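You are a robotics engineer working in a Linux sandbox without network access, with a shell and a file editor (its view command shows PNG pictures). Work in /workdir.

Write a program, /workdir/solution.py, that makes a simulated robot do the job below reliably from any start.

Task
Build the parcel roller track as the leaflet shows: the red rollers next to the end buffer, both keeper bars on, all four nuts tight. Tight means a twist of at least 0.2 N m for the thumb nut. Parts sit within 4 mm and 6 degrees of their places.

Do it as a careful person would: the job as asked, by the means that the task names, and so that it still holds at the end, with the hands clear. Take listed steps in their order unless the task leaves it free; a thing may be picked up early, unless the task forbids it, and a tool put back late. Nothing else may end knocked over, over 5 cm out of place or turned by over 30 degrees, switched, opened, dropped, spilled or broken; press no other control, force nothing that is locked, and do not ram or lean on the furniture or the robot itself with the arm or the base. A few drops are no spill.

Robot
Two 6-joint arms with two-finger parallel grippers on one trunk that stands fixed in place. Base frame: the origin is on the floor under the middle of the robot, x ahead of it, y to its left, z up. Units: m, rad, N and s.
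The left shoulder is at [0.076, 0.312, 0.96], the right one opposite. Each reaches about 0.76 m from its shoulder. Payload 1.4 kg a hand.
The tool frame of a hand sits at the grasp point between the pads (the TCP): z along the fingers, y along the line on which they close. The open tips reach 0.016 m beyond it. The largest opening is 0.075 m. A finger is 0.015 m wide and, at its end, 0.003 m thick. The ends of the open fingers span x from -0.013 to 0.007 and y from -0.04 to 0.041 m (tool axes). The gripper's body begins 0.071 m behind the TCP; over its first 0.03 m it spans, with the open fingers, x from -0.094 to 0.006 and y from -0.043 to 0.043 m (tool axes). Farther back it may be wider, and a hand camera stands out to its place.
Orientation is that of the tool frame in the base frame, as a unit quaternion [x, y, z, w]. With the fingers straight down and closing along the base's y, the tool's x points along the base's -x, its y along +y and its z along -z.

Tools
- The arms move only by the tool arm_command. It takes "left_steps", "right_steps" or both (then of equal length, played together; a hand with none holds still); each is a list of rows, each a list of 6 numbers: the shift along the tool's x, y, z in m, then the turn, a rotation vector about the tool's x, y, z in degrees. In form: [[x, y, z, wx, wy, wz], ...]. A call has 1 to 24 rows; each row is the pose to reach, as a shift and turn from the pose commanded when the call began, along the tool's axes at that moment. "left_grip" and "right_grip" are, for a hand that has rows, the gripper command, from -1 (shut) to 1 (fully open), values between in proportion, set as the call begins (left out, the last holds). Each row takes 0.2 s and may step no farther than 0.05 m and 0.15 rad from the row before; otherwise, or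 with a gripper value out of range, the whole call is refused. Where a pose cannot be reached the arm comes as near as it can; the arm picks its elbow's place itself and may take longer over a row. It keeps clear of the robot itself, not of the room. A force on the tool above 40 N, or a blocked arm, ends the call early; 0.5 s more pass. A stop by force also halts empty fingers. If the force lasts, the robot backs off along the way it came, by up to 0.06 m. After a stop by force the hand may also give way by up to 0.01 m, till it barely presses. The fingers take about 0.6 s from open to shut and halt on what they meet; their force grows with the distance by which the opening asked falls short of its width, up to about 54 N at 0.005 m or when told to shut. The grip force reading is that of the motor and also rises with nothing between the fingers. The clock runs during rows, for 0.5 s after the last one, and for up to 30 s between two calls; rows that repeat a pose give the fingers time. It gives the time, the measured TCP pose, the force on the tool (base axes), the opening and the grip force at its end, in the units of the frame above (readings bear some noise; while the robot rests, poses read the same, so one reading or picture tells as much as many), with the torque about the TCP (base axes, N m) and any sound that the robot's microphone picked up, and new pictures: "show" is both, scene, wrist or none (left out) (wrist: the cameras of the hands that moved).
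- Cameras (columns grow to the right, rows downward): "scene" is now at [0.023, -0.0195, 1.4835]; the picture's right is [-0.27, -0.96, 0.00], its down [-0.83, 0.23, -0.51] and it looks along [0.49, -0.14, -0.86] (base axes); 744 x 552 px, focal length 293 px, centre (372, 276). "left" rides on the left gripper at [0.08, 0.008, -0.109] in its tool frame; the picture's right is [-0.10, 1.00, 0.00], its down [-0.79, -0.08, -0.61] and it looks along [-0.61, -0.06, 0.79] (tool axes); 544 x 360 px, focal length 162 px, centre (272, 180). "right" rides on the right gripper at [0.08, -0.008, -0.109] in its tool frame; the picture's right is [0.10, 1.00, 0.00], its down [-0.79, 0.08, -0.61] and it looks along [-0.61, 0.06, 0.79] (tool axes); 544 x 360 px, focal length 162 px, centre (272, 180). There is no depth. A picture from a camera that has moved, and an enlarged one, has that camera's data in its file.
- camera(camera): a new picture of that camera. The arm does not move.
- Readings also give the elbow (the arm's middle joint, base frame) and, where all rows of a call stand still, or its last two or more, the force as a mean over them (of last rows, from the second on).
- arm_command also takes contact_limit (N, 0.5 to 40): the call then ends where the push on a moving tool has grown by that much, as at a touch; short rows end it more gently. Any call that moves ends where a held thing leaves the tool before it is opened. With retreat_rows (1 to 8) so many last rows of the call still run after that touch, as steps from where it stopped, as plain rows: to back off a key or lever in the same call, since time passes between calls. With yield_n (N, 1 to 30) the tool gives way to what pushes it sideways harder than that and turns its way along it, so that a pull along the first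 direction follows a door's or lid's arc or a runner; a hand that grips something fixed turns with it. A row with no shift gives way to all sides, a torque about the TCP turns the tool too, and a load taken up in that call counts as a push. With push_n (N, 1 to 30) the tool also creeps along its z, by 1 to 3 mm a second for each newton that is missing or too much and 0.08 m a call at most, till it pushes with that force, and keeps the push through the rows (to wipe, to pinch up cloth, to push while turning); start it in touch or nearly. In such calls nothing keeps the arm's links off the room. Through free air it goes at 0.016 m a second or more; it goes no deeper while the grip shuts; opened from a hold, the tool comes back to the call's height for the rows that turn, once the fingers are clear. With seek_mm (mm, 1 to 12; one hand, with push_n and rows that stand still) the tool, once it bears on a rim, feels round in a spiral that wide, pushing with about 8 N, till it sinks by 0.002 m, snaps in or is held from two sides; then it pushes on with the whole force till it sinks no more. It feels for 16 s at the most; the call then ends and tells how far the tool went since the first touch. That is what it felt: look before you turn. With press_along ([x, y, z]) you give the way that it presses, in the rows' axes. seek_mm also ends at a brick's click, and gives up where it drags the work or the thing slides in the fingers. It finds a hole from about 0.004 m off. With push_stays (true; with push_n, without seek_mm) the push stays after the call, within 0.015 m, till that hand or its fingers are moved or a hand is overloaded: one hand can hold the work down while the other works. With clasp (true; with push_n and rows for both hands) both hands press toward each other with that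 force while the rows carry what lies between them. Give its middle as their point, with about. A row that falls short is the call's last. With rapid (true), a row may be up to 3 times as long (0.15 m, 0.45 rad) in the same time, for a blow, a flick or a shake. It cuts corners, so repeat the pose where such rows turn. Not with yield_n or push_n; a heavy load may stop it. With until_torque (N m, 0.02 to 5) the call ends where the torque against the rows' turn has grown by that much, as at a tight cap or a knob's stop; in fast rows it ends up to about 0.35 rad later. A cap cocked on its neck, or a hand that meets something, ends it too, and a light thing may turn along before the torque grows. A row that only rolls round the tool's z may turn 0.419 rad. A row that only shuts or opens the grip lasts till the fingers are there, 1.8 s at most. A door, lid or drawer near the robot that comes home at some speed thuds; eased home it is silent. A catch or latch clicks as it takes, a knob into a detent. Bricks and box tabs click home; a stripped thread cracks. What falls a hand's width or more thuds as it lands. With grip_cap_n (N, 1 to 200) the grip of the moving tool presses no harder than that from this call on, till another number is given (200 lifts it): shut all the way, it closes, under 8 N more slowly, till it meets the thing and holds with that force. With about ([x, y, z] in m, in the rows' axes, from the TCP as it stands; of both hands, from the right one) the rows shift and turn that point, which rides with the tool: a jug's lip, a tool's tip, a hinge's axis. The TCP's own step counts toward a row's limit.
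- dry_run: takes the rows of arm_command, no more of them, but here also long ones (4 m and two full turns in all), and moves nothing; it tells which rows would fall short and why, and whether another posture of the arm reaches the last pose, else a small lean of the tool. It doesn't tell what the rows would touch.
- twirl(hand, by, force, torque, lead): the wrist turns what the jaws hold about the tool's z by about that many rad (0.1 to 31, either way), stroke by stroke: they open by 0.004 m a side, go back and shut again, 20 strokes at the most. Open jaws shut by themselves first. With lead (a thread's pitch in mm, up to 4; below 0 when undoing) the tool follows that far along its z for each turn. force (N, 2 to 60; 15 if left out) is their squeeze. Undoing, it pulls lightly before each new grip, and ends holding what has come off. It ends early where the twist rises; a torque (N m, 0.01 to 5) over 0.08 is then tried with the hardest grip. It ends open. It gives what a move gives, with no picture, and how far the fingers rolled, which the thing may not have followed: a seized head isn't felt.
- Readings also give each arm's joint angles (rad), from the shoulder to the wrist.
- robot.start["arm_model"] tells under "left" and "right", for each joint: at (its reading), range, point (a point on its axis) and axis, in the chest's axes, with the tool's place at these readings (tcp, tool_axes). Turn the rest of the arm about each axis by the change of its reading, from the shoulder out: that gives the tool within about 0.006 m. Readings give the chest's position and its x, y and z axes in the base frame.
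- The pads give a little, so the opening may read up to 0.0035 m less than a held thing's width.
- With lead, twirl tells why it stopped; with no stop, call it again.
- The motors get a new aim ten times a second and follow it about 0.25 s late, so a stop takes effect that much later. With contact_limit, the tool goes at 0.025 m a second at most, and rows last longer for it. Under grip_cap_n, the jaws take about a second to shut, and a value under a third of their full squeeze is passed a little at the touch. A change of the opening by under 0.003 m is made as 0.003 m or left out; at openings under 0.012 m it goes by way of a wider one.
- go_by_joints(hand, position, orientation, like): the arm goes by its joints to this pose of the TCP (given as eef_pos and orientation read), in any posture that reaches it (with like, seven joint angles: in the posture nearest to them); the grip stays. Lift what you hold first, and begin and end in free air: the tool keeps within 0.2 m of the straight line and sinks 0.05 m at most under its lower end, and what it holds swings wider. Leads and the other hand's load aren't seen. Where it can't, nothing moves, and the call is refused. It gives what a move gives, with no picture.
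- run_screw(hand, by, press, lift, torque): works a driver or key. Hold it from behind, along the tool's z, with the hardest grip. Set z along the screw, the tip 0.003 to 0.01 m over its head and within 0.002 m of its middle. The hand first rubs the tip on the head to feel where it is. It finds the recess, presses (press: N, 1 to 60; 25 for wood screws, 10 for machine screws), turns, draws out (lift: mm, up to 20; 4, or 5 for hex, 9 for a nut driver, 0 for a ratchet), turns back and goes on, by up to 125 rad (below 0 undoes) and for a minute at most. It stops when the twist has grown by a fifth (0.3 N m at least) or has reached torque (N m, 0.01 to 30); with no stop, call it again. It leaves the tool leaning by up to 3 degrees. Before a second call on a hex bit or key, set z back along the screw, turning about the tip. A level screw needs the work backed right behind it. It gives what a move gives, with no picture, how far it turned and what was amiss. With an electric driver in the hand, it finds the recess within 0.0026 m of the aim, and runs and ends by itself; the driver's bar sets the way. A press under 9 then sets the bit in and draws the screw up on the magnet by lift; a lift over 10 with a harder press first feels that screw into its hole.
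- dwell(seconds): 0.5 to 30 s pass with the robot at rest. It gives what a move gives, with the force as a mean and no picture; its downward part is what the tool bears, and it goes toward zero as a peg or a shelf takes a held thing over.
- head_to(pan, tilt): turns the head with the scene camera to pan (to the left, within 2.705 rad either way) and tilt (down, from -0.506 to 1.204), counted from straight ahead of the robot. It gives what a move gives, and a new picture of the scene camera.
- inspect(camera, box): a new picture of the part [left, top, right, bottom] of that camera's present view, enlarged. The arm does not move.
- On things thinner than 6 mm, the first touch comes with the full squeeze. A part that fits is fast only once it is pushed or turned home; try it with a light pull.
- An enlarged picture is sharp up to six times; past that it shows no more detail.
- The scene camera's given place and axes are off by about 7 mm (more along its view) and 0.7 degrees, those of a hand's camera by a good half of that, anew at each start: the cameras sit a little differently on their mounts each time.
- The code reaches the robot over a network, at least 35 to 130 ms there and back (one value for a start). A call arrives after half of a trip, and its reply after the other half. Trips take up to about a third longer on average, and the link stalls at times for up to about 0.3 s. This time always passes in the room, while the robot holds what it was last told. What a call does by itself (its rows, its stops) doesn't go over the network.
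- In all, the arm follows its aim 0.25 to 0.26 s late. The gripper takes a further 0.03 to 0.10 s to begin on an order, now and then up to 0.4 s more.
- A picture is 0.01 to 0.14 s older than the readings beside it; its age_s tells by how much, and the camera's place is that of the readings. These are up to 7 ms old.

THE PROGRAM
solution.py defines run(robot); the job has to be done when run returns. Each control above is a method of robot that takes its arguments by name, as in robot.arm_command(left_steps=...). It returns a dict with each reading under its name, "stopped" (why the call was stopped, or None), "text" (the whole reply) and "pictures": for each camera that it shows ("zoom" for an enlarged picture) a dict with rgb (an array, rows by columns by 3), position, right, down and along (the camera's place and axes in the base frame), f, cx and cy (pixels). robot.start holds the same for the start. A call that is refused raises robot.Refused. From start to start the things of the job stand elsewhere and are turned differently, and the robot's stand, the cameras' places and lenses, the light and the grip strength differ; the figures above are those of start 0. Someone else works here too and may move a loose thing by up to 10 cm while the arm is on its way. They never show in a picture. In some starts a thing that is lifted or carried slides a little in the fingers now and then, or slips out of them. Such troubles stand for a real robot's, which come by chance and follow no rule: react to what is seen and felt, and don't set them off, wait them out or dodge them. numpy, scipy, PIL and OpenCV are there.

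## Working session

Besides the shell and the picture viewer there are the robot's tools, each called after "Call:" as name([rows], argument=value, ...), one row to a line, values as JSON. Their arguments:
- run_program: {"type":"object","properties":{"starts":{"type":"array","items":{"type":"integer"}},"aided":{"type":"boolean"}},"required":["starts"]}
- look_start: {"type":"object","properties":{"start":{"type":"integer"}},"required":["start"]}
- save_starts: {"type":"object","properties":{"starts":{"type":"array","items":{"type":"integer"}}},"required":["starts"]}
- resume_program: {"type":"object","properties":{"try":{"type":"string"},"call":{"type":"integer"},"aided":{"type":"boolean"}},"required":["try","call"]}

Start 0 reads:
time: 0.0
left_eef_pos: [0.2523, 0.4786, 1.0059]
left_orientation: [-0.001, 1.0, 0.011, 0.0]
left_force: [0.2, 0.1, -0.6]
left_torque: [-0.01, -0.02, 0.0]
left_opening: 0.075
left_finger_force: 0.0
left_joint angles: [-0.637, 0.082, 0.0, 1.637, 1.408, 1.59, -0.635]
left_elbow: [0.0939, 0.325, 1.223]
right_eef_pos: [0.2701, -0.4523, 0.9681]
right_orientation: [0.0, 1.0, -0.009, -0.007]
right_force: [0.1, -0.6, 0.4]
right_torque: [-0.04, 0.02, 0.01]
right_opening: 0.075
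right_finger_force: 0.1
right_joint angles: [-0.527, 0.094, 0.0, 1.777, 1.272, 1.593, -0.527]
right_elbow: [0.0989, -0.323, 1.223]
chest position: [-0.0, -0.0, 0.9601]
chest axes: [[1.0, 0.0, 0.0], [0.0, 1.0, 0.0], [0.0, 0.0, 1.0]]
head pan, tilt: [-0.276, 1.033]
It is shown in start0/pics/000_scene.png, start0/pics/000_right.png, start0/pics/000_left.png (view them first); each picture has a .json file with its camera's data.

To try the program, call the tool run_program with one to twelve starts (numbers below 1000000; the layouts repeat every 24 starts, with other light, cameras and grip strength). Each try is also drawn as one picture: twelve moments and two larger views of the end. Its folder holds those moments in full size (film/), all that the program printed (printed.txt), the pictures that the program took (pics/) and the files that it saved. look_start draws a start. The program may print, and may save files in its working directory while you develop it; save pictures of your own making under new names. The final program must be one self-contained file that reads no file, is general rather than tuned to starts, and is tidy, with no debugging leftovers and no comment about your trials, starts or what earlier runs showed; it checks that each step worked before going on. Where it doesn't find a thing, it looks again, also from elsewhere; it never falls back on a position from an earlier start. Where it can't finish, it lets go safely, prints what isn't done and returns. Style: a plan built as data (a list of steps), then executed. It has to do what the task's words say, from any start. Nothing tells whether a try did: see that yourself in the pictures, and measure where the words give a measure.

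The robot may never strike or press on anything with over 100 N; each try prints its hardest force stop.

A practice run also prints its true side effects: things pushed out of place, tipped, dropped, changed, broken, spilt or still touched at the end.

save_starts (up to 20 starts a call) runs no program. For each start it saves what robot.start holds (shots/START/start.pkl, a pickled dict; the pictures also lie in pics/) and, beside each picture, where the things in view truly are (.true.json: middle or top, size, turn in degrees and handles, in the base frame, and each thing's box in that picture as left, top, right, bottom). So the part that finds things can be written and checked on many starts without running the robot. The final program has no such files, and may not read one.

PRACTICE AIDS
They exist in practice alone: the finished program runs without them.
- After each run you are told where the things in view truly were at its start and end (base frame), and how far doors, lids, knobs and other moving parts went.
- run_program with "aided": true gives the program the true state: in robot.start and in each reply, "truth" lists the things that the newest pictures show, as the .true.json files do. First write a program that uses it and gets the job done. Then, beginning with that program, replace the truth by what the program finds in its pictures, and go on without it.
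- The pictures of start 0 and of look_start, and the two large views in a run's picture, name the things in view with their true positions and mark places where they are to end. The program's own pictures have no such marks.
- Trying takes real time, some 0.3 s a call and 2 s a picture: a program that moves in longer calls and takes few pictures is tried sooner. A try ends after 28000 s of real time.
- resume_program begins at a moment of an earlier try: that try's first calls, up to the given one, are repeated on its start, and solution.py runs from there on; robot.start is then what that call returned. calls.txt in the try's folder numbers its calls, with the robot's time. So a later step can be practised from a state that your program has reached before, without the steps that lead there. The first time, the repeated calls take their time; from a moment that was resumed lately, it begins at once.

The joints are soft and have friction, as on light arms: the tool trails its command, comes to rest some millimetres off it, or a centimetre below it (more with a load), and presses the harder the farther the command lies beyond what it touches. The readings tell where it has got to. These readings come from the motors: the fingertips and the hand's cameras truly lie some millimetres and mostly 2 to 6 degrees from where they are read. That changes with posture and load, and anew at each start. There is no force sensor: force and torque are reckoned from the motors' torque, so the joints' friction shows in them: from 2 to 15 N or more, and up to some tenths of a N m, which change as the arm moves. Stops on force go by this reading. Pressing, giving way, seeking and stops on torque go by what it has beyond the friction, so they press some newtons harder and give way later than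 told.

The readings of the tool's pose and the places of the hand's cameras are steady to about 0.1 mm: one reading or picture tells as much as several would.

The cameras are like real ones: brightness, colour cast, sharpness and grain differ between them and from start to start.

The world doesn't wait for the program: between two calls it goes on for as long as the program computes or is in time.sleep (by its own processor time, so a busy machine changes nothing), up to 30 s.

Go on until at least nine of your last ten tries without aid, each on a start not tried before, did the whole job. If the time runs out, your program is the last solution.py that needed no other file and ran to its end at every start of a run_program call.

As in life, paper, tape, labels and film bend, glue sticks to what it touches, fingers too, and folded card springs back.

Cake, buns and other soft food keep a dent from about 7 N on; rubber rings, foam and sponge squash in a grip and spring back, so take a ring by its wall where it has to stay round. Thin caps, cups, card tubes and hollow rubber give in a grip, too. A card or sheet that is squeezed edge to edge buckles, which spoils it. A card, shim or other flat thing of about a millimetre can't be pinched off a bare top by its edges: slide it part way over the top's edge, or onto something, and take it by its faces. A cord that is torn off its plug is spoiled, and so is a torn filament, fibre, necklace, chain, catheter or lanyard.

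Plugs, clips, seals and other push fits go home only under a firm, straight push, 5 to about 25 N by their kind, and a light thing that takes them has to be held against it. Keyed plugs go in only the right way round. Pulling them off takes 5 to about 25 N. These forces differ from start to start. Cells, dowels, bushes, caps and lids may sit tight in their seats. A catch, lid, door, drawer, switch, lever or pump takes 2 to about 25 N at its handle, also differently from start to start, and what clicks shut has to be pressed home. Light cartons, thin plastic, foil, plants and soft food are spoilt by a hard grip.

```bash
cd /workdir; ls -laR . | head -50; for f in start0/pics/*.json; do echo $f; cat $f; echo; done; nproc; free -g; python3 --version
```

```text
.:
total 16
drwxr-xr-x  4 agent agent 4096 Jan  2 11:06 .
drwxr-xr-x 22 root  root  4096 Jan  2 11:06 ..
drwxr-xr-x  2 agent agent 4096 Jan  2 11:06 pics
drwxr-xr-x  3 agent agent 4096 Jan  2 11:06 start0

./pics:
total 8
drwxr-xr-x 2 agent agent 4096 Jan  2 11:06 .
drwxr-xr-x 4 agent agent 4096 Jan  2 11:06 ..

./start0:
total 12
drwxr-xr-x 3 agent agent 4096 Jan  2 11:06 .
drwxr-xr-x 4 agent agent 4096 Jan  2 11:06 ..
drwxr-xr-x 2 agent agent 4096 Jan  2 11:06 pics

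./start0/pics:
total 1144
drwxr-xr-x 2 agent agent   4096 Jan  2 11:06 .
drwxr-xr-x 3 agent agent   4096 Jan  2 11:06 ..
-rw-r--r-- 1 agent agent    199 Jan  1  1970 000_left.json
-rw-r--r-- 1 agent agent 286374 Jan  1  1970 000_left.png
-rw-r--r-- 1 agent agent    197 Jan  1  1970 000_right.json
-rw-r--r-- 1 agent agent 273757 Jan  1  1970 000_right.png
-rw-r--r-- 1 agent agent    198 Jan  1  1970 000_scene.json
-rw-r--r-- 1 agent agent 588027 Jan  1  1970 000_scene.png
start0/pics/000_left.json
{"position": [0.1715, 0.4836, 1.1164], "right": [0.0946, 0.9953, 0.0239], "down": [0.7872, -0.0896, 0.6101], "along": [0.6095, -0.0389, -0.7919], "f": 162.5, "cx": 272.0, "cy": 180.0, "age_s": 0.114}
start0/pics/000_right.json
{"position": [0.1909, -0.4585, 1.0787], "right": [-0.099, 0.9949, -0.0158], "down": [0.7946, 0.0886, 0.6006], "along": [0.599, 0.047, -0.7994], "f": 162.5, "cx": 272.0, "cy": 180.0, "age_s": 0.132}
start0/pics/000_scene.json
{"position": [0.023, -0.0195, 1.4835], "right": [-0.2724, -0.9622, 0.0], "down": [-0.8262, 0.2339, -0.5125], "along": [0.4931, -0.1396, -0.8587], "f": 293.4, "cx": 372.0, "cy": 276.0, "age_s": 0.14}
2
               total        used        free      shared  buff/cache   available
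Mem:               3           0           3           0           0           3
Swap:              0           0           0
Python 3.13.15
```

View /workdir/start0/pics/000_scene.png

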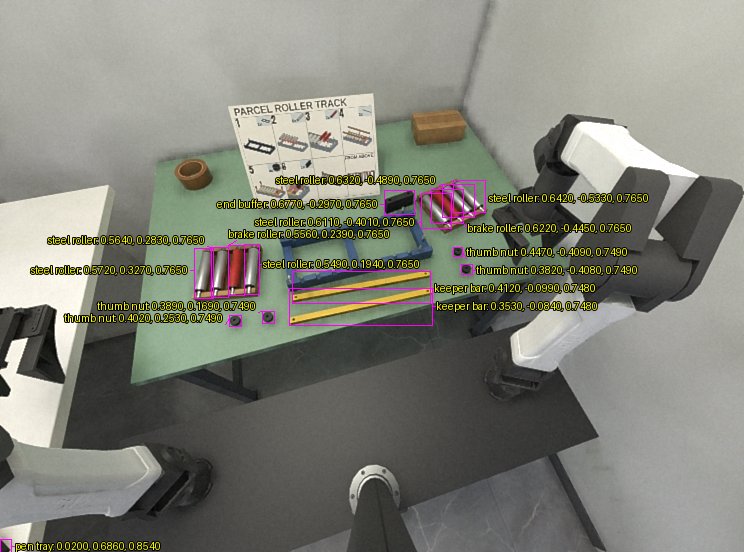

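View /workdir/start0/pics/000_right.png

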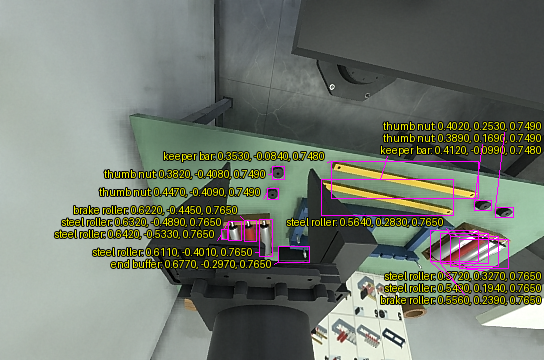

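View /workdir/start0/pics/000_left.png

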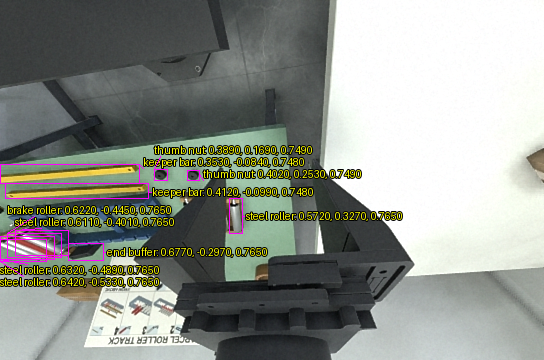

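Call:
save_starts(starts=[0,1,2,3,4,5,6,7,8,9,10,11])

```text
shots/0: start.pkl, pics/000_scene.true.json, pics/000_right.true.json, pics/000_left.true.json
shots/1: start.pkl, pics/000_scene.true.json, pics/000_right.true.json, pics/000_left.true.json
shots/2: start.pkl, pics/000_scene.true.json, pics/000_right.true.json, pics/000_left.true.json
shots/3: start.pkl, pics/000_scene.true.json, pics/000_right.true.json, pics/000_left.true.json
shots/4: start.pkl, pics/000_scene.true.json, pics/000_right.true.json, pics/000_left.true.json
shots/5: start.pkl, pics/000_scene.true.json, pics/000_right.true.json, pics/000_left.true.json
shots/6: start.pkl, pics/000_scene.true.json, pics/000_right.true.json, pics/000_left.true.json
shots/7: start.pkl, pics/000_scene.true.json, pics/000_right.true.json, pics/000_left.true.json
shots/8: start.pkl, pics/000_scene.true.json, pics/000_right.true.json, pics/000_left.true.json
shots/9: start.pkl, pics/000_scene.true.json, pics/000_right.true.json, pics/000_left.true.json
shots/10: start.pkl, pics/000_scene.true.json, pics/000_right.true.json, pics/000_left.true.json
shots/11: start.pkl, pics/000_scene.true.json, pics/000_right.true.json, pics/000_left.true.json
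```

```bash
cd /workdir; cat > solution.py <<'EOF'
import numpy as np
def run(robot):
    print(robot.start.keys())
    print(robot.start['arm_model'])
    print(robot.start['text'])
    r = robot.inspect(camera='scene', box=[220,85,390,211])
    print(r['text'])
    r = robot.inspect(camera='scene', box=[225,90,310,153])
    r = robot.inspect(camera='scene', box=[295,88,380,151])
    r = robot.inspect(camera='scene', box=[235,148,320,211])
    r = robot.inspect(camera='scene', box=[300,145,385,208])
    r = robot.inspect(camera='scene', box=[270,185,440,311])
    r = robot.inspect(camera='scene', box=[275,228,360,291])
    r = robot.inspect(camera='scene', box=[355,185,440,248])
    r = robot.inspect(camera='scene', box=[180,235,300,330])
    r = robot.inspect(camera='scene', box=[400,170,520,280])
EOF
```

```text
(no output)
```

Call:
run_program(starts=[0], aided=true)

```text
start 0: the program ran to its end; ended at 1 s after 10 calls; force stops 0; side effects: none; picture: runs/002_start0/film.png
truly, at the start (base frame, m): steel roller middle [0.572, 0.327, 0.765], turned -100.0 degrees; steel roller middle [0.564, 0.283, 0.765], turned -100.0 degrees; steel roller middle [0.549, 0.194, 0.765], turned -100.0 degrees; steel roller middle [0.611, -0.401, 0.765], turned -77.0 degrees; steel roller middle [0.632, -0.489, 0.765], turned -77.0 degrees; steel roller middle [0.642, -0.533, 0.765], turned -77.0 degrees; brake roller middle [0.556, 0.239, 0.765], turned -100.0 degrees; brake roller middle [0.622, -0.445, 0.765], turned -77.0 degrees; keeper bar middle [0.353, -0.084, 0.748], turned -93.0 degrees; keeper bar middle [0.412, -0.099, 0.748], turned -94.0 degrees; end buffer middle [0.677, -0.297, 0.765], turned -171.0 degrees; thumb nut middle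 [0.389, 0.169, 0.749], turned -17.0 degrees; thumb nut middle [0.402, 0.253, 0.749], turned -78.0 degrees; thumb nut middle [0.447, -0.409, 0.749], turned -70.0 degrees; thumb nut middle [0.382, -0.408, 0.749], turned -25.0 degrees; pen tray middle [0.02, 0.686, 0.854], turned -44.0 degrees
truly, at the end (base frame, m): steel roller middle [0.572, 0.327, 0.765], turned -100.0 degrees; steel roller middle [0.564, 0.283, 0.765], turned -100.0 degrees; steel roller middle [0.549, 0.194, 0.765], turned -100.0 degrees; steel roller middle [0.611, -0.401, 0.765], turned -77.0 degrees; steel roller middle [0.632, -0.489, 0.765], turned -77.0 degrees; steel roller middle [0.642, -0.533, 0.765], turned -77.0 degrees; brake roller middle [0.556, 0.239, 0.765], turned -100.0 degrees; brake roller middle [0.622, -0.445, 0.765], turned -77.0 degrees; keeper bar middle [0.353, -0.084, 0.748], turned -93.0 degrees; keeper bar middle [0.412, -0.099, 0.748], turned -94.0 degrees; end buffer middle [0.677, -0.297, 0.765], turned -171.0 degrees; thumb nut middle [0.389, 0.169, 0.749], turned -17.0 degrees; thumb nut middle [0.402, 0.253, 0.749], turned -78.0 degrees; thumb nut middle [0.447, -0.409, 0.749], turned -70.0 degrees; thumb nut middle [0.382, -0.408, 0.749], turned -25.0 degrees; pen tray middle [0.02, 0.686, 0.854], turned -44.0 degrees
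, 'right_torque', 'right_opening', 'right_finger_force', 'right_joint angles', 'right_elbow', 'chest position', 'chest axes', 'head pan, tilt', 'truth', 'pictures', 'arm_model'])
{'left': {'at': [-0.6367, 0.08273, 0.0, 1.6366, 1.409, 1.58982, -0.6346], 'range': [[-2.58309, 3.01942], [-1.53589, 2.05949], [0.0, 0.0], [0.03491, 3.05433], [-1.53589, 1.53589], [0.03491, 3.10669], [-2.05949, 2.05949]], 'point': [[0.06, 0.3, -0.0409], [0.0761, 0.3119, 0.0], [0.0761, 0.3119, 0.0], [0.0937, 0.3249, 0.2631], [0.2956, 0.4742, 0.2862], [0.3282, 0.4983, 0.2127], [0.2964, 0.4756, 0.1769]], 'axis': [[0.0, 0.0, -1.0], [-0.5945, 0.8041, 0.0], [0.0, 0.0, 0.0], [-0.5945, 0.8041, 0.0], [-0.5945, 0.8041, 0.0], [0.804, 0.5944, 0.0132], [0.0007, -0.0231, 0.9997]], 'slides': [False, False, False, False, False, False, False], 'tcp': [0.2523, 0.4785, 0.0459], 'tool_axes': [[-1.0, -0.0021, 0.0007], [-0.0021, 0.9997, 0.0231], [-0.0007, 0.0231, -0.9997]]}, 'right': {'at': [-0.52709, 0.09512, 0.0, 1.7764, 1.27287, 1.59296, -0.52761], 'range': [[-2.58309, 3.01942], [-1.53589, 2.05949], [0.0, 0.0], [0.03491, 3.05433], [-1.53589, 1.53589], [0.03491, 3.10669], [-2.05949, 2.05949]], 'point': [[0.06, -0.3, -0.0409], [0.0773, -0.31, 0.0], [0.0773, -0.31, 0.0], [0.099, -0.3227, 0.2628], [0.3166, -0.4493, 0.2475], [0.3505, -0.4691, 0.1734], [0.3159, -0.4499, 0.1382]], 'axis': [[0.0, 0.0, 1.0], [0.5031, 0.8642, 0.0], [0.0, 0.0, 0.0], [0.5031, 0.8642, 0.0], [0.5031, 0.8642, 0.0], [-0.8642, 0.5031, 0.0028], [-0.0135, -0.0177, -0.9998]], 'slides': [False, False, False, False, False, False, False], 'tcp': [0.2701, -0.4522, 0.0079], 'tool_axes': [[-0.9999, -0.0004, 0.0135], [-0.0007, 0.9998, -0.0177], [-0.0135, -0.0177, -0.9998]]}}
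time: 0.0
left_eef_pos: [0.2523, 0.4786, 1.0059]
left_orientation: [-0.001, 1.0, 0.011, 0.0]
left_force: [0.2, 0.1, -0.6]
left_torque: [-0.01, -0.02, 0.0]
left_opening: 0.075
left_finger_force: 0.0
left_joint angles: [-0.637, 0.082, 0.0, 1.637, 1.408, 1.59, -0.635]
left_elbow: [0.0939, 0.325, 1.223]
right_eef_pos: [0.2701, -0.4523, 0.9681]
right_orientation: [0.0, 1.0, -0.009, -0.007]
right_force: [0.1, -0.6, 0.4]
right_torque: [-0.04, 0.02, 0.01]
right_opening: 0.075
right_finger_force: 0.1
right_joint angles: [-0.527, 0.094, 0.0, 1.777, 1.272, 1.593, -0.527]
right_elbow: [0.0989, -0.323, 1.223]
chest position: [-0.0, -0.0, 0.9601]
chest axes: [[1.0, 0.0, 0.0], [0.0, 1.0, 0.0], [0.0, 0.0, 1.0]]
head pan, tilt: [-0.276, 1.033]
4.38 times; it has an f, cx and cy of its own
```

```bash
cd /workdir; ls -R runs/002_start0 shots/0; cat runs/002_start0/printed.txt | head -c 1500; cat runs/002_start0/calls.txt; cat shots/0/pics/000_scene.true.json
```

```text
runs/002_start0:
calls.txt
film
film.png
pics
printed.txt
solution.py

runs/002_start0/film:
00_0s.png
01_0s.png
02_0s.png
03_0s.png
04_0s.png
05_0s.png
06_1s.png
07_1s.png
08_1s.png
09_1s.png
10_1s.png
11_1s.png

runs/002_start0/pics:
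000_left.json
000_left.png
000_right.json
000_right.png
000_scene.json
000_scene.png
001_zoom.json
001_zoom.png
002_zoom.json
002_zoom.png
003_zoom.json
003_zoom.png
004_zoom.json
004_zoom.png
005_zoom.json
005_zoom.png
006_zoom.json
006_zoom.png
007_zoom.json
007_zoom.png
008_zoom.json
008_zoom.png
009_zoom.json
009_zoom.png
010_zoom.json
010_zoom.png

shots/0:
pics
start.pkl

shots/0/pics:
000_left.json
000_left.png
000_left.true.json
000_right.json
000_right.png
000_right.true.json
000_scene.json
000_scene.png
000_scene.true.json
dict_keys(['stopped', 'text', 'time', 'left_eef_pos', 'left_orientation', 'left_force', 'left_torque', 'left_opening', 'left_finger_force', 'left_joint angles', 'left_elbow', 'right_eef_pos', 'right_orientation', 'right_force', 'right_torque', 'right_opening', 'right_finger_force', 'right_joint angles', 'right_elbow', 'chest position', 'chest axes', 'head pan, tilt', 'truth', 'pictures', 'arm_model'])
{'left': {'at': [-0.6367, 0.08273, 0.0, 1.6366, 1.409, 1.58982, -0.6346], 'range': [[-2.58309, 3.01942], [-1.53589, 2.05949], [0.0, 0.0], [0.03491, 3.05433], [-1.53589, 1.53589], [0.03491, 3.10669], [-2.05949, 2.05949]], 'point': [[0.06, 0.3, -0.0409], [0.0761, 0.3119, 0.0], [0.0761, 0.3119, 0.0], [0.0937, 0.3249, 0.2631], [0.2956, 0.4742, 0.2862], [0.3282, 0.4983, 0.2127], [0.2964, 0.4756, 0.1769]], 'axis': [[0.0, 0.0, -1.0], [-0.5945, 0.8041, 0.0], [0.0, 0.0, 0.0], [-0.5945, 0.8041, 0.0], [-0.5945, 0.8041, 0.0], [0.804, 0.5944, 0.0132], [0.0007, -0.0231, 0.9997]], 'slides': [False, False, False, False, False, False, False], 'tcp': [0.2523, 0.4785, 0.0459], 'tool_axes': [[-1.0, -0.0021, 0.0007], [-0.0021, 0.9997, 0.0231], [-0.0007, 0.0231, -0.9997]]}, 'right': {'at': [-0.52709, 0.09512, 0.0, 1.7764, 1.27287, 1.59296, -0.52761], 'range': [[-2.58309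, 3.01942], [-1.53589, 2.05949], [0.0, 0.0], [0.03491, 3.05433], [-1.53589, 1.53589], [0.03491, 3.10669], [-2.05949, 2.05949]], 'point': [[0.06, -0.3, -0.0409], [0.0773, -0.31, 0.0], [0.0773, -0.31, 0.0], [0.099, -0.3227, 0.2628], [0.31 0.1 s inspect
2 0.1 s inspect
3 0.2 s inspect
4 0.2 s inspect
5 0.3 s inspect
6 0.4 s inspect
7 0.4 s inspect
8 0.5 s inspect
9 0.6 s inspect
10 0.6 s inspect
{"time_s": 0.0, "things": [{"name": "steel roller", "centre": [0.572, 0.327, 0.765], "size": [0.028, 0.028, 0.164], "yaw": -100.0, "tilt": 90, "foot_top_z": [0.748, 0.781], "box": [194, 248, 213, 298]}, {"name": "steel roller", "centre": [0.564, 0.283, 0.765], "size": [0.028, 0.028, 0.164], "yaw": -100.0, "tilt": 90, "foot_top_z": [0.748, 0.781], "box": [211, 247, 228, 297]}, {"name": "steel roller", "centre": [0.549, 0.194, 0.765], "size": [0.028, 0.028, 0.164], "yaw": -100.0, "tilt": 90, "foot_top_z": [0.748, 0.781], "box": [244, 244, 259, 294]}, {"name": "steel roller", "centre": [0.611, -0.401, 0.765], "size": [0.028, 0.028, 0.164], "yaw": -77.0, "tilt": 90, "foot_top_z": [0.748, 0.781], "box": [421, 193, 451, 228]}, {"name": "steel roller", "centre": [0.632, -0.489, 0.765], "size": [0.028, 0.028, 0.164], "yaw": -77.0, "tilt": 90, "foot_top_z": [0.748, 0.781], "box": [442, 184, 474, 217]}, {"name": "steel roller", "centre": [0.642, -0.533, 0.765], "size": [0.028, 0.028, 0.164], "yaw": -77.0, "tilt": 90, "foot_top_z": [0.748, 0.781], "box": [453, 180, 485, 212]}, {"name": "brake roller", "centre": [0.556, 0.239, 0.765], "size": [0.028, 0.028, 0.164], "yaw": -100.0, "tilt": 90, "foot_top_z": [0.748, 0.781], "box": [228, 245, 244, 295]}, {"name": "brake roller", "centre": [0.622, -0.445, 0.765], "size": [0.028, 0.028, 0.164], "yaw": -77.0, "tilt": 90, "foot_top_z": [0.748, 0.781],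 "box": [431, 189, 463, 223]}, {"name": "keeper bar", "centre": [0.353, -0.084, 0.748], "size": [0.396, 0.016, 0.016], "yaw": -93.0, "tilt": 0, "foot_top_z": [0.74, 0.756], "box": [289, 288, 432, 325]}, {"name": "keeper bar", "centre": [0.412, -0.099, 0.748], "size": [0.396, 0.016, 0.016], "yaw": -94.0, "tilt": 0, "foot_top_z": [0.74, 0.756], "box": [292, 271, 430, 303]}, {"name": "end buffer", "centre": [0.677, -0.297, 0.765], "size": [0.022, 0.1, 0.05], "yaw": -171.0, "tilt": 0, "foot_top_z": [0.74, 0.79], "box": [384, 190, 414, 214]}, {"name": "thumb nut", "centre": [0.389, 0.169, 0.749], "size": [0.027, 0.027, 0.018], "yaw": -17.0, "tilt": 0, "foot_top_z": [0.74, 0.758], "box": [262, 311, 274, 323]}, {"name": "thumb nut", "centre": [0.402, 0.253, 0.749], "size": [0.027, 0.027, 0.018], "yaw": -78.0, "tilt": 0, "foot_top_z": [0.74, 0.758], "box": [229, 315, 241, 326]}, {"name": "thumb nut", "centre": [0.447, -0.409, 0.749], "size": [0.027, 0.027, 0.018], "yaw": -70.0, "tilt": 0, "foot_top_z": [0.74, 0.758], "box": [453, 247, 462, 256]}, {"name": "thumb nut", "centre": [0.382, -0.408, 0.749], "size": [0.027, 0.027, 0.018], "yaw": -25.0, "tilt": 0, "foot_top_z": [0.74, 0.758], "box": [461, 264, 472, 274]}, {"name": "pen tray", "centre": [0.02, 0.686, 0.854], "size": [0.17, 0.1, 0.019], "yaw": -44.0, "tilt": 0, "foot_top_z": [0.844, 0.863], "box": [0, 539, 11, 552]}]}
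```

View /workdir/runs/002_start0/pics/001_zoom.png

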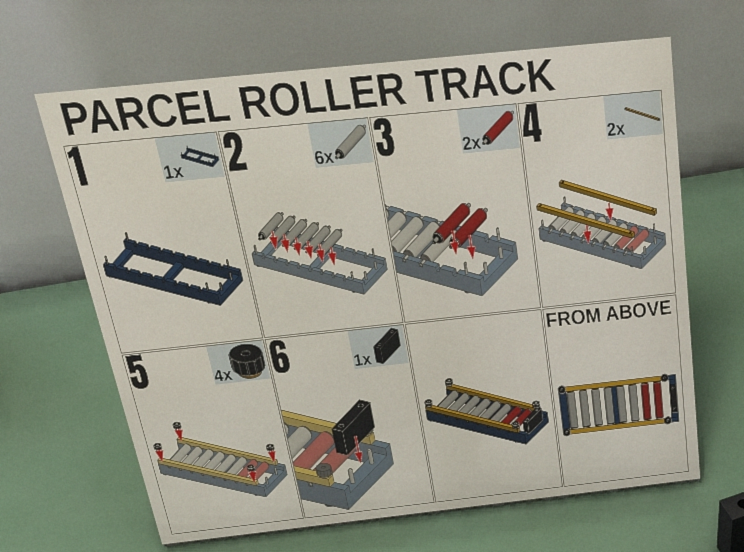

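View /workdir/runs/002_start0/pics/006_zoom.png

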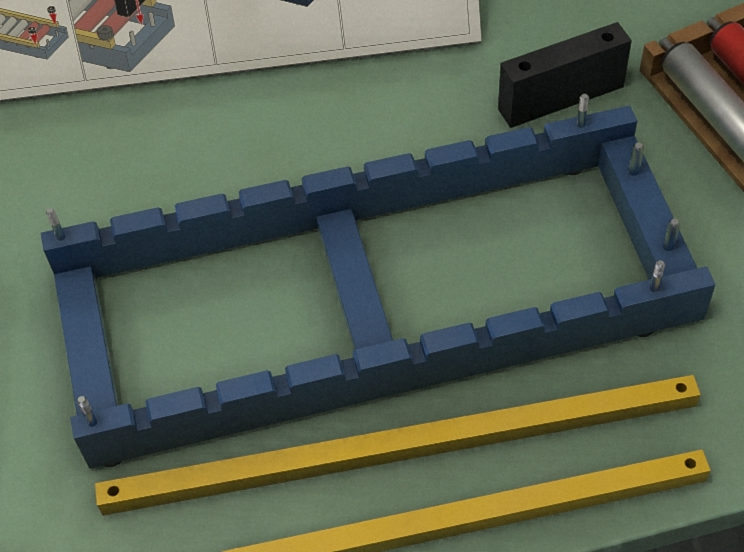

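View /workdir/runs/002_start0/film.png

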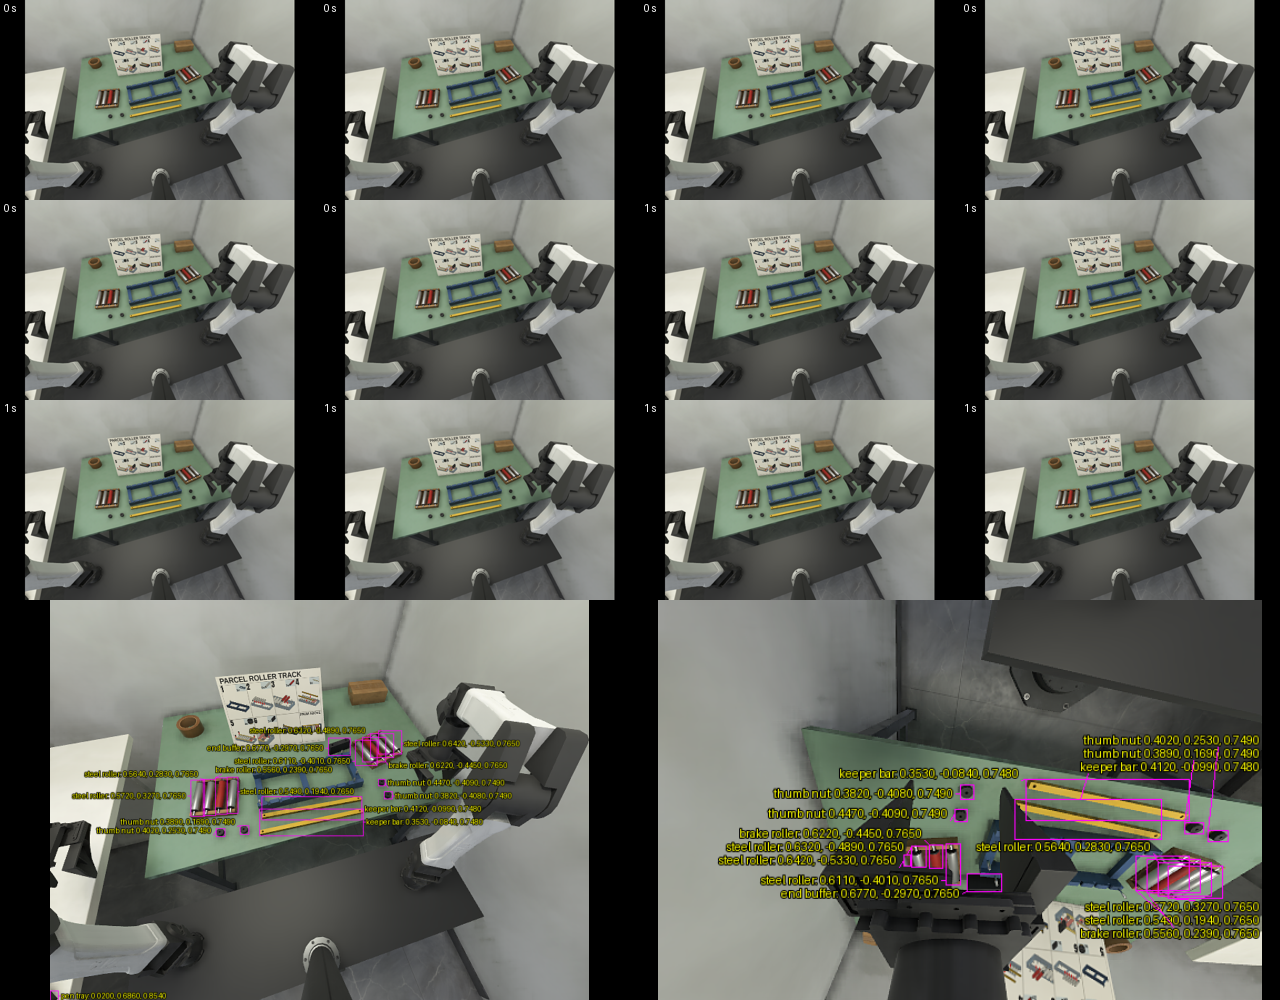

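View /workdir/runs/002_start0/pics/005_zoom.png

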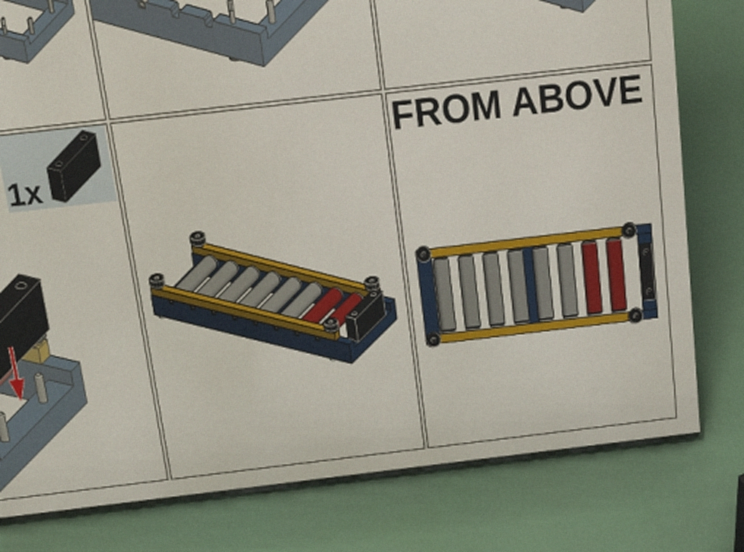

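View /workdir/runs/002_start0/pics/004_zoom.png

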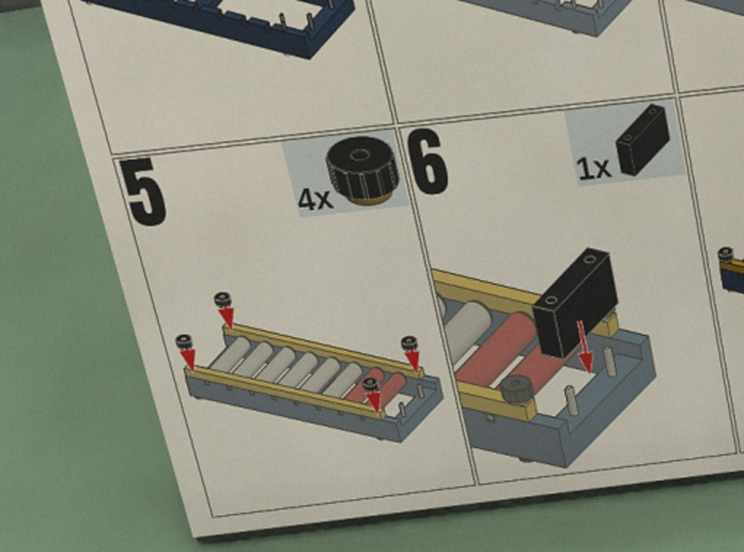

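View /workdir/runs/002_start0/pics/008_zoom.png

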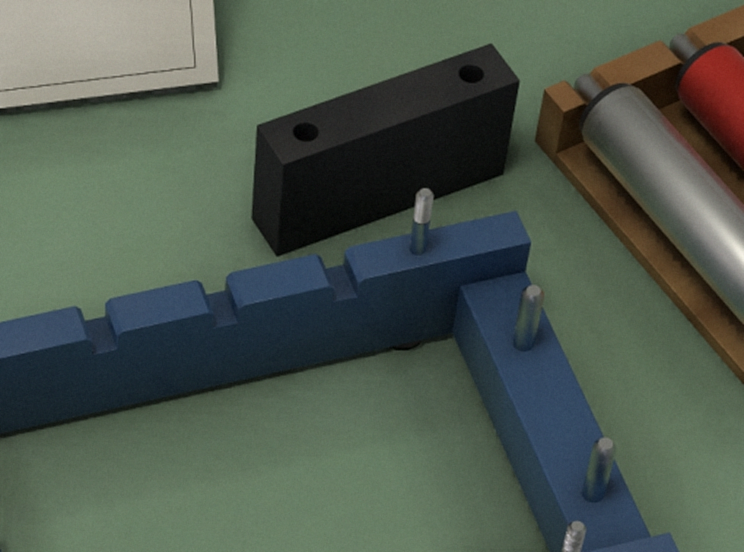

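View /workdir/runs/002_start0/pics/009_zoom.png

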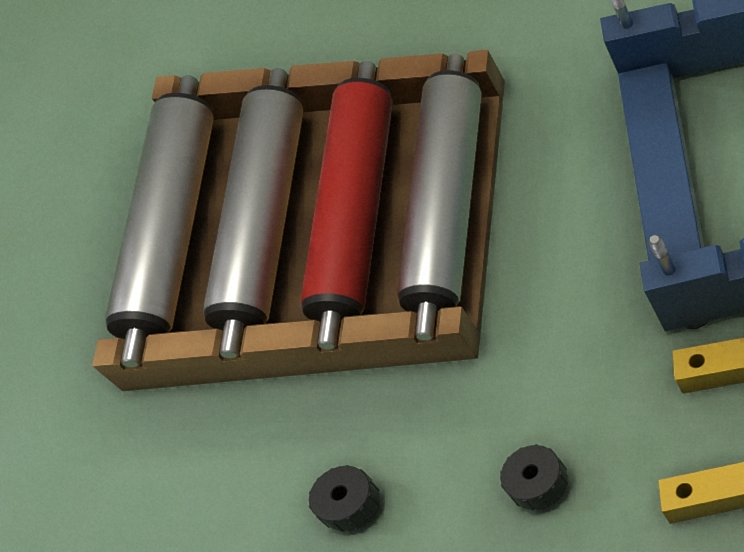

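```bash
cd /workdir; cat > /tmp/m.py <<'EOF'
import pickle, numpy as np, json
from PIL import Image
ims=[]
for s in range(12):
    d=pickle.load(open(f'shots/{s}/start.pkl','rb'))
    p=d['pictures']['scene']
    ims.append(Image.fromarray(p['rgb']).crop((100,60,644,400)))
    print(s, d['head pan, tilt'], np.round(p['position'],3), p['f'], p['rgb'].shape, d['left_eef_pos'], d['right_eef_pos'], d['chest position'], d['pictures']['left']['f'])
W,H=ims[0].size
M=Image.new('RGB',(W*3,H*4))
for i,im in enumerate(ims): M.paste(im,((i%3)*W,(i//3)*H))
M.save('/tmp/m.png')
EOF
python3 /tmp/m.py
```

```text
0 [-0.276, 1.033] [ 0.023 -0.02   1.484] 293.4 (552, 744, 3) [0.2523, 0.4786, 1.0059] [0.2701, -0.4523, 0.9681] [-0.0, -0.0, 0.9601] 162.5
1 [0.014, 0.984] [2.900e-02 1.000e-03 1.487e+00] 351.9 (552, 744, 3) [0.2362, 0.4922, 0.9699] [0.2812, -0.4334, 0.9676] [-0.0, 0.0001, 0.96] 162.5
2 [-0.105, 1.068] [ 0.023 -0.007  1.481] 377.5 (552, 744, 3) [0.2354, 0.4945, 0.9708] [0.3103, -0.1113, 0.9709] [-0.0, -0.0001, 0.96] 162.5
3 [-0.192, 0.995] [ 0.027 -0.014  1.486] 340.6 (552, 744, 3) [0.2575, 0.469, 0.9696] [0.2668, -0.4577, 0.9688] [-0.0002, -0.0, 0.9601] 162.5
4 [-0.183, 1.031] [ 0.025 -0.013  1.484] 284.1 (552, 744, 3) [0.3364, 0.2062, 0.971] [0.2675, -0.4522, 0.9944] [0.0, 0.0002, 0.96] 162.5
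5 [-0.115, 1.023] [ 0.026 -0.008  1.484] 334.3 (552, 744, 3) [0.3455, 0.1943, 0.9706] [0.2668, -0.4566, 0.9696] [-0.0, -0.0, 0.96] 162.5
6 [-0.065, 1.035] [ 0.026 -0.005  1.483] 291.2 (552, 744, 3) [0.2964, 0.1548, 1.0228] [0.2818, -0.4314, 0.9695] [-0.0002, -0.0001, 0.96] 162.5
7 [-0.026, 1.14] [ 0.018 -0.002  1.476] 314.7 (552, 744, 3) [0.2549, 0.467, 1.0024] [0.2666, -0.459, 0.9722] [-0.0, 0.0001, 0.9601] 162.5
8 [-0.283, 1.04] [ 0.022 -0.02   1.483] 332.5 (552, 744, 3) [0.3059, 0.134, 0.9711] [0.2486, -0.4805, 0.9694] [0.0002, -0.0, 0.96] 162.5
9 [-0.056, 1.148] [ 0.017 -0.004  1.476] 317.5 (552, 744, 3) [0.2809, 0.4359, 0.9888] [0.24, -0.4903, 0.9703] [0.0001, 0.0, 0.9598] 162.5
10 [-0.208, 0.848] [ 0.036 -0.017  1.498] 278.1 (552, 744, 3) [0.224, 0.5025, 0.9699] [0.2908, -0.4206, 1.0039] [-0.0001, 0.0001, 0.9601] 162.5
11 [-0.103, 1.011] [ 0.027 -0.008  1.485] 371.6 (552, 744, 3) [0.2933, 0.1597, 1.0217] [0.2806, -0.4331, 0.9685] [0.0001, -0.0001, 0.9599] 162.5
```

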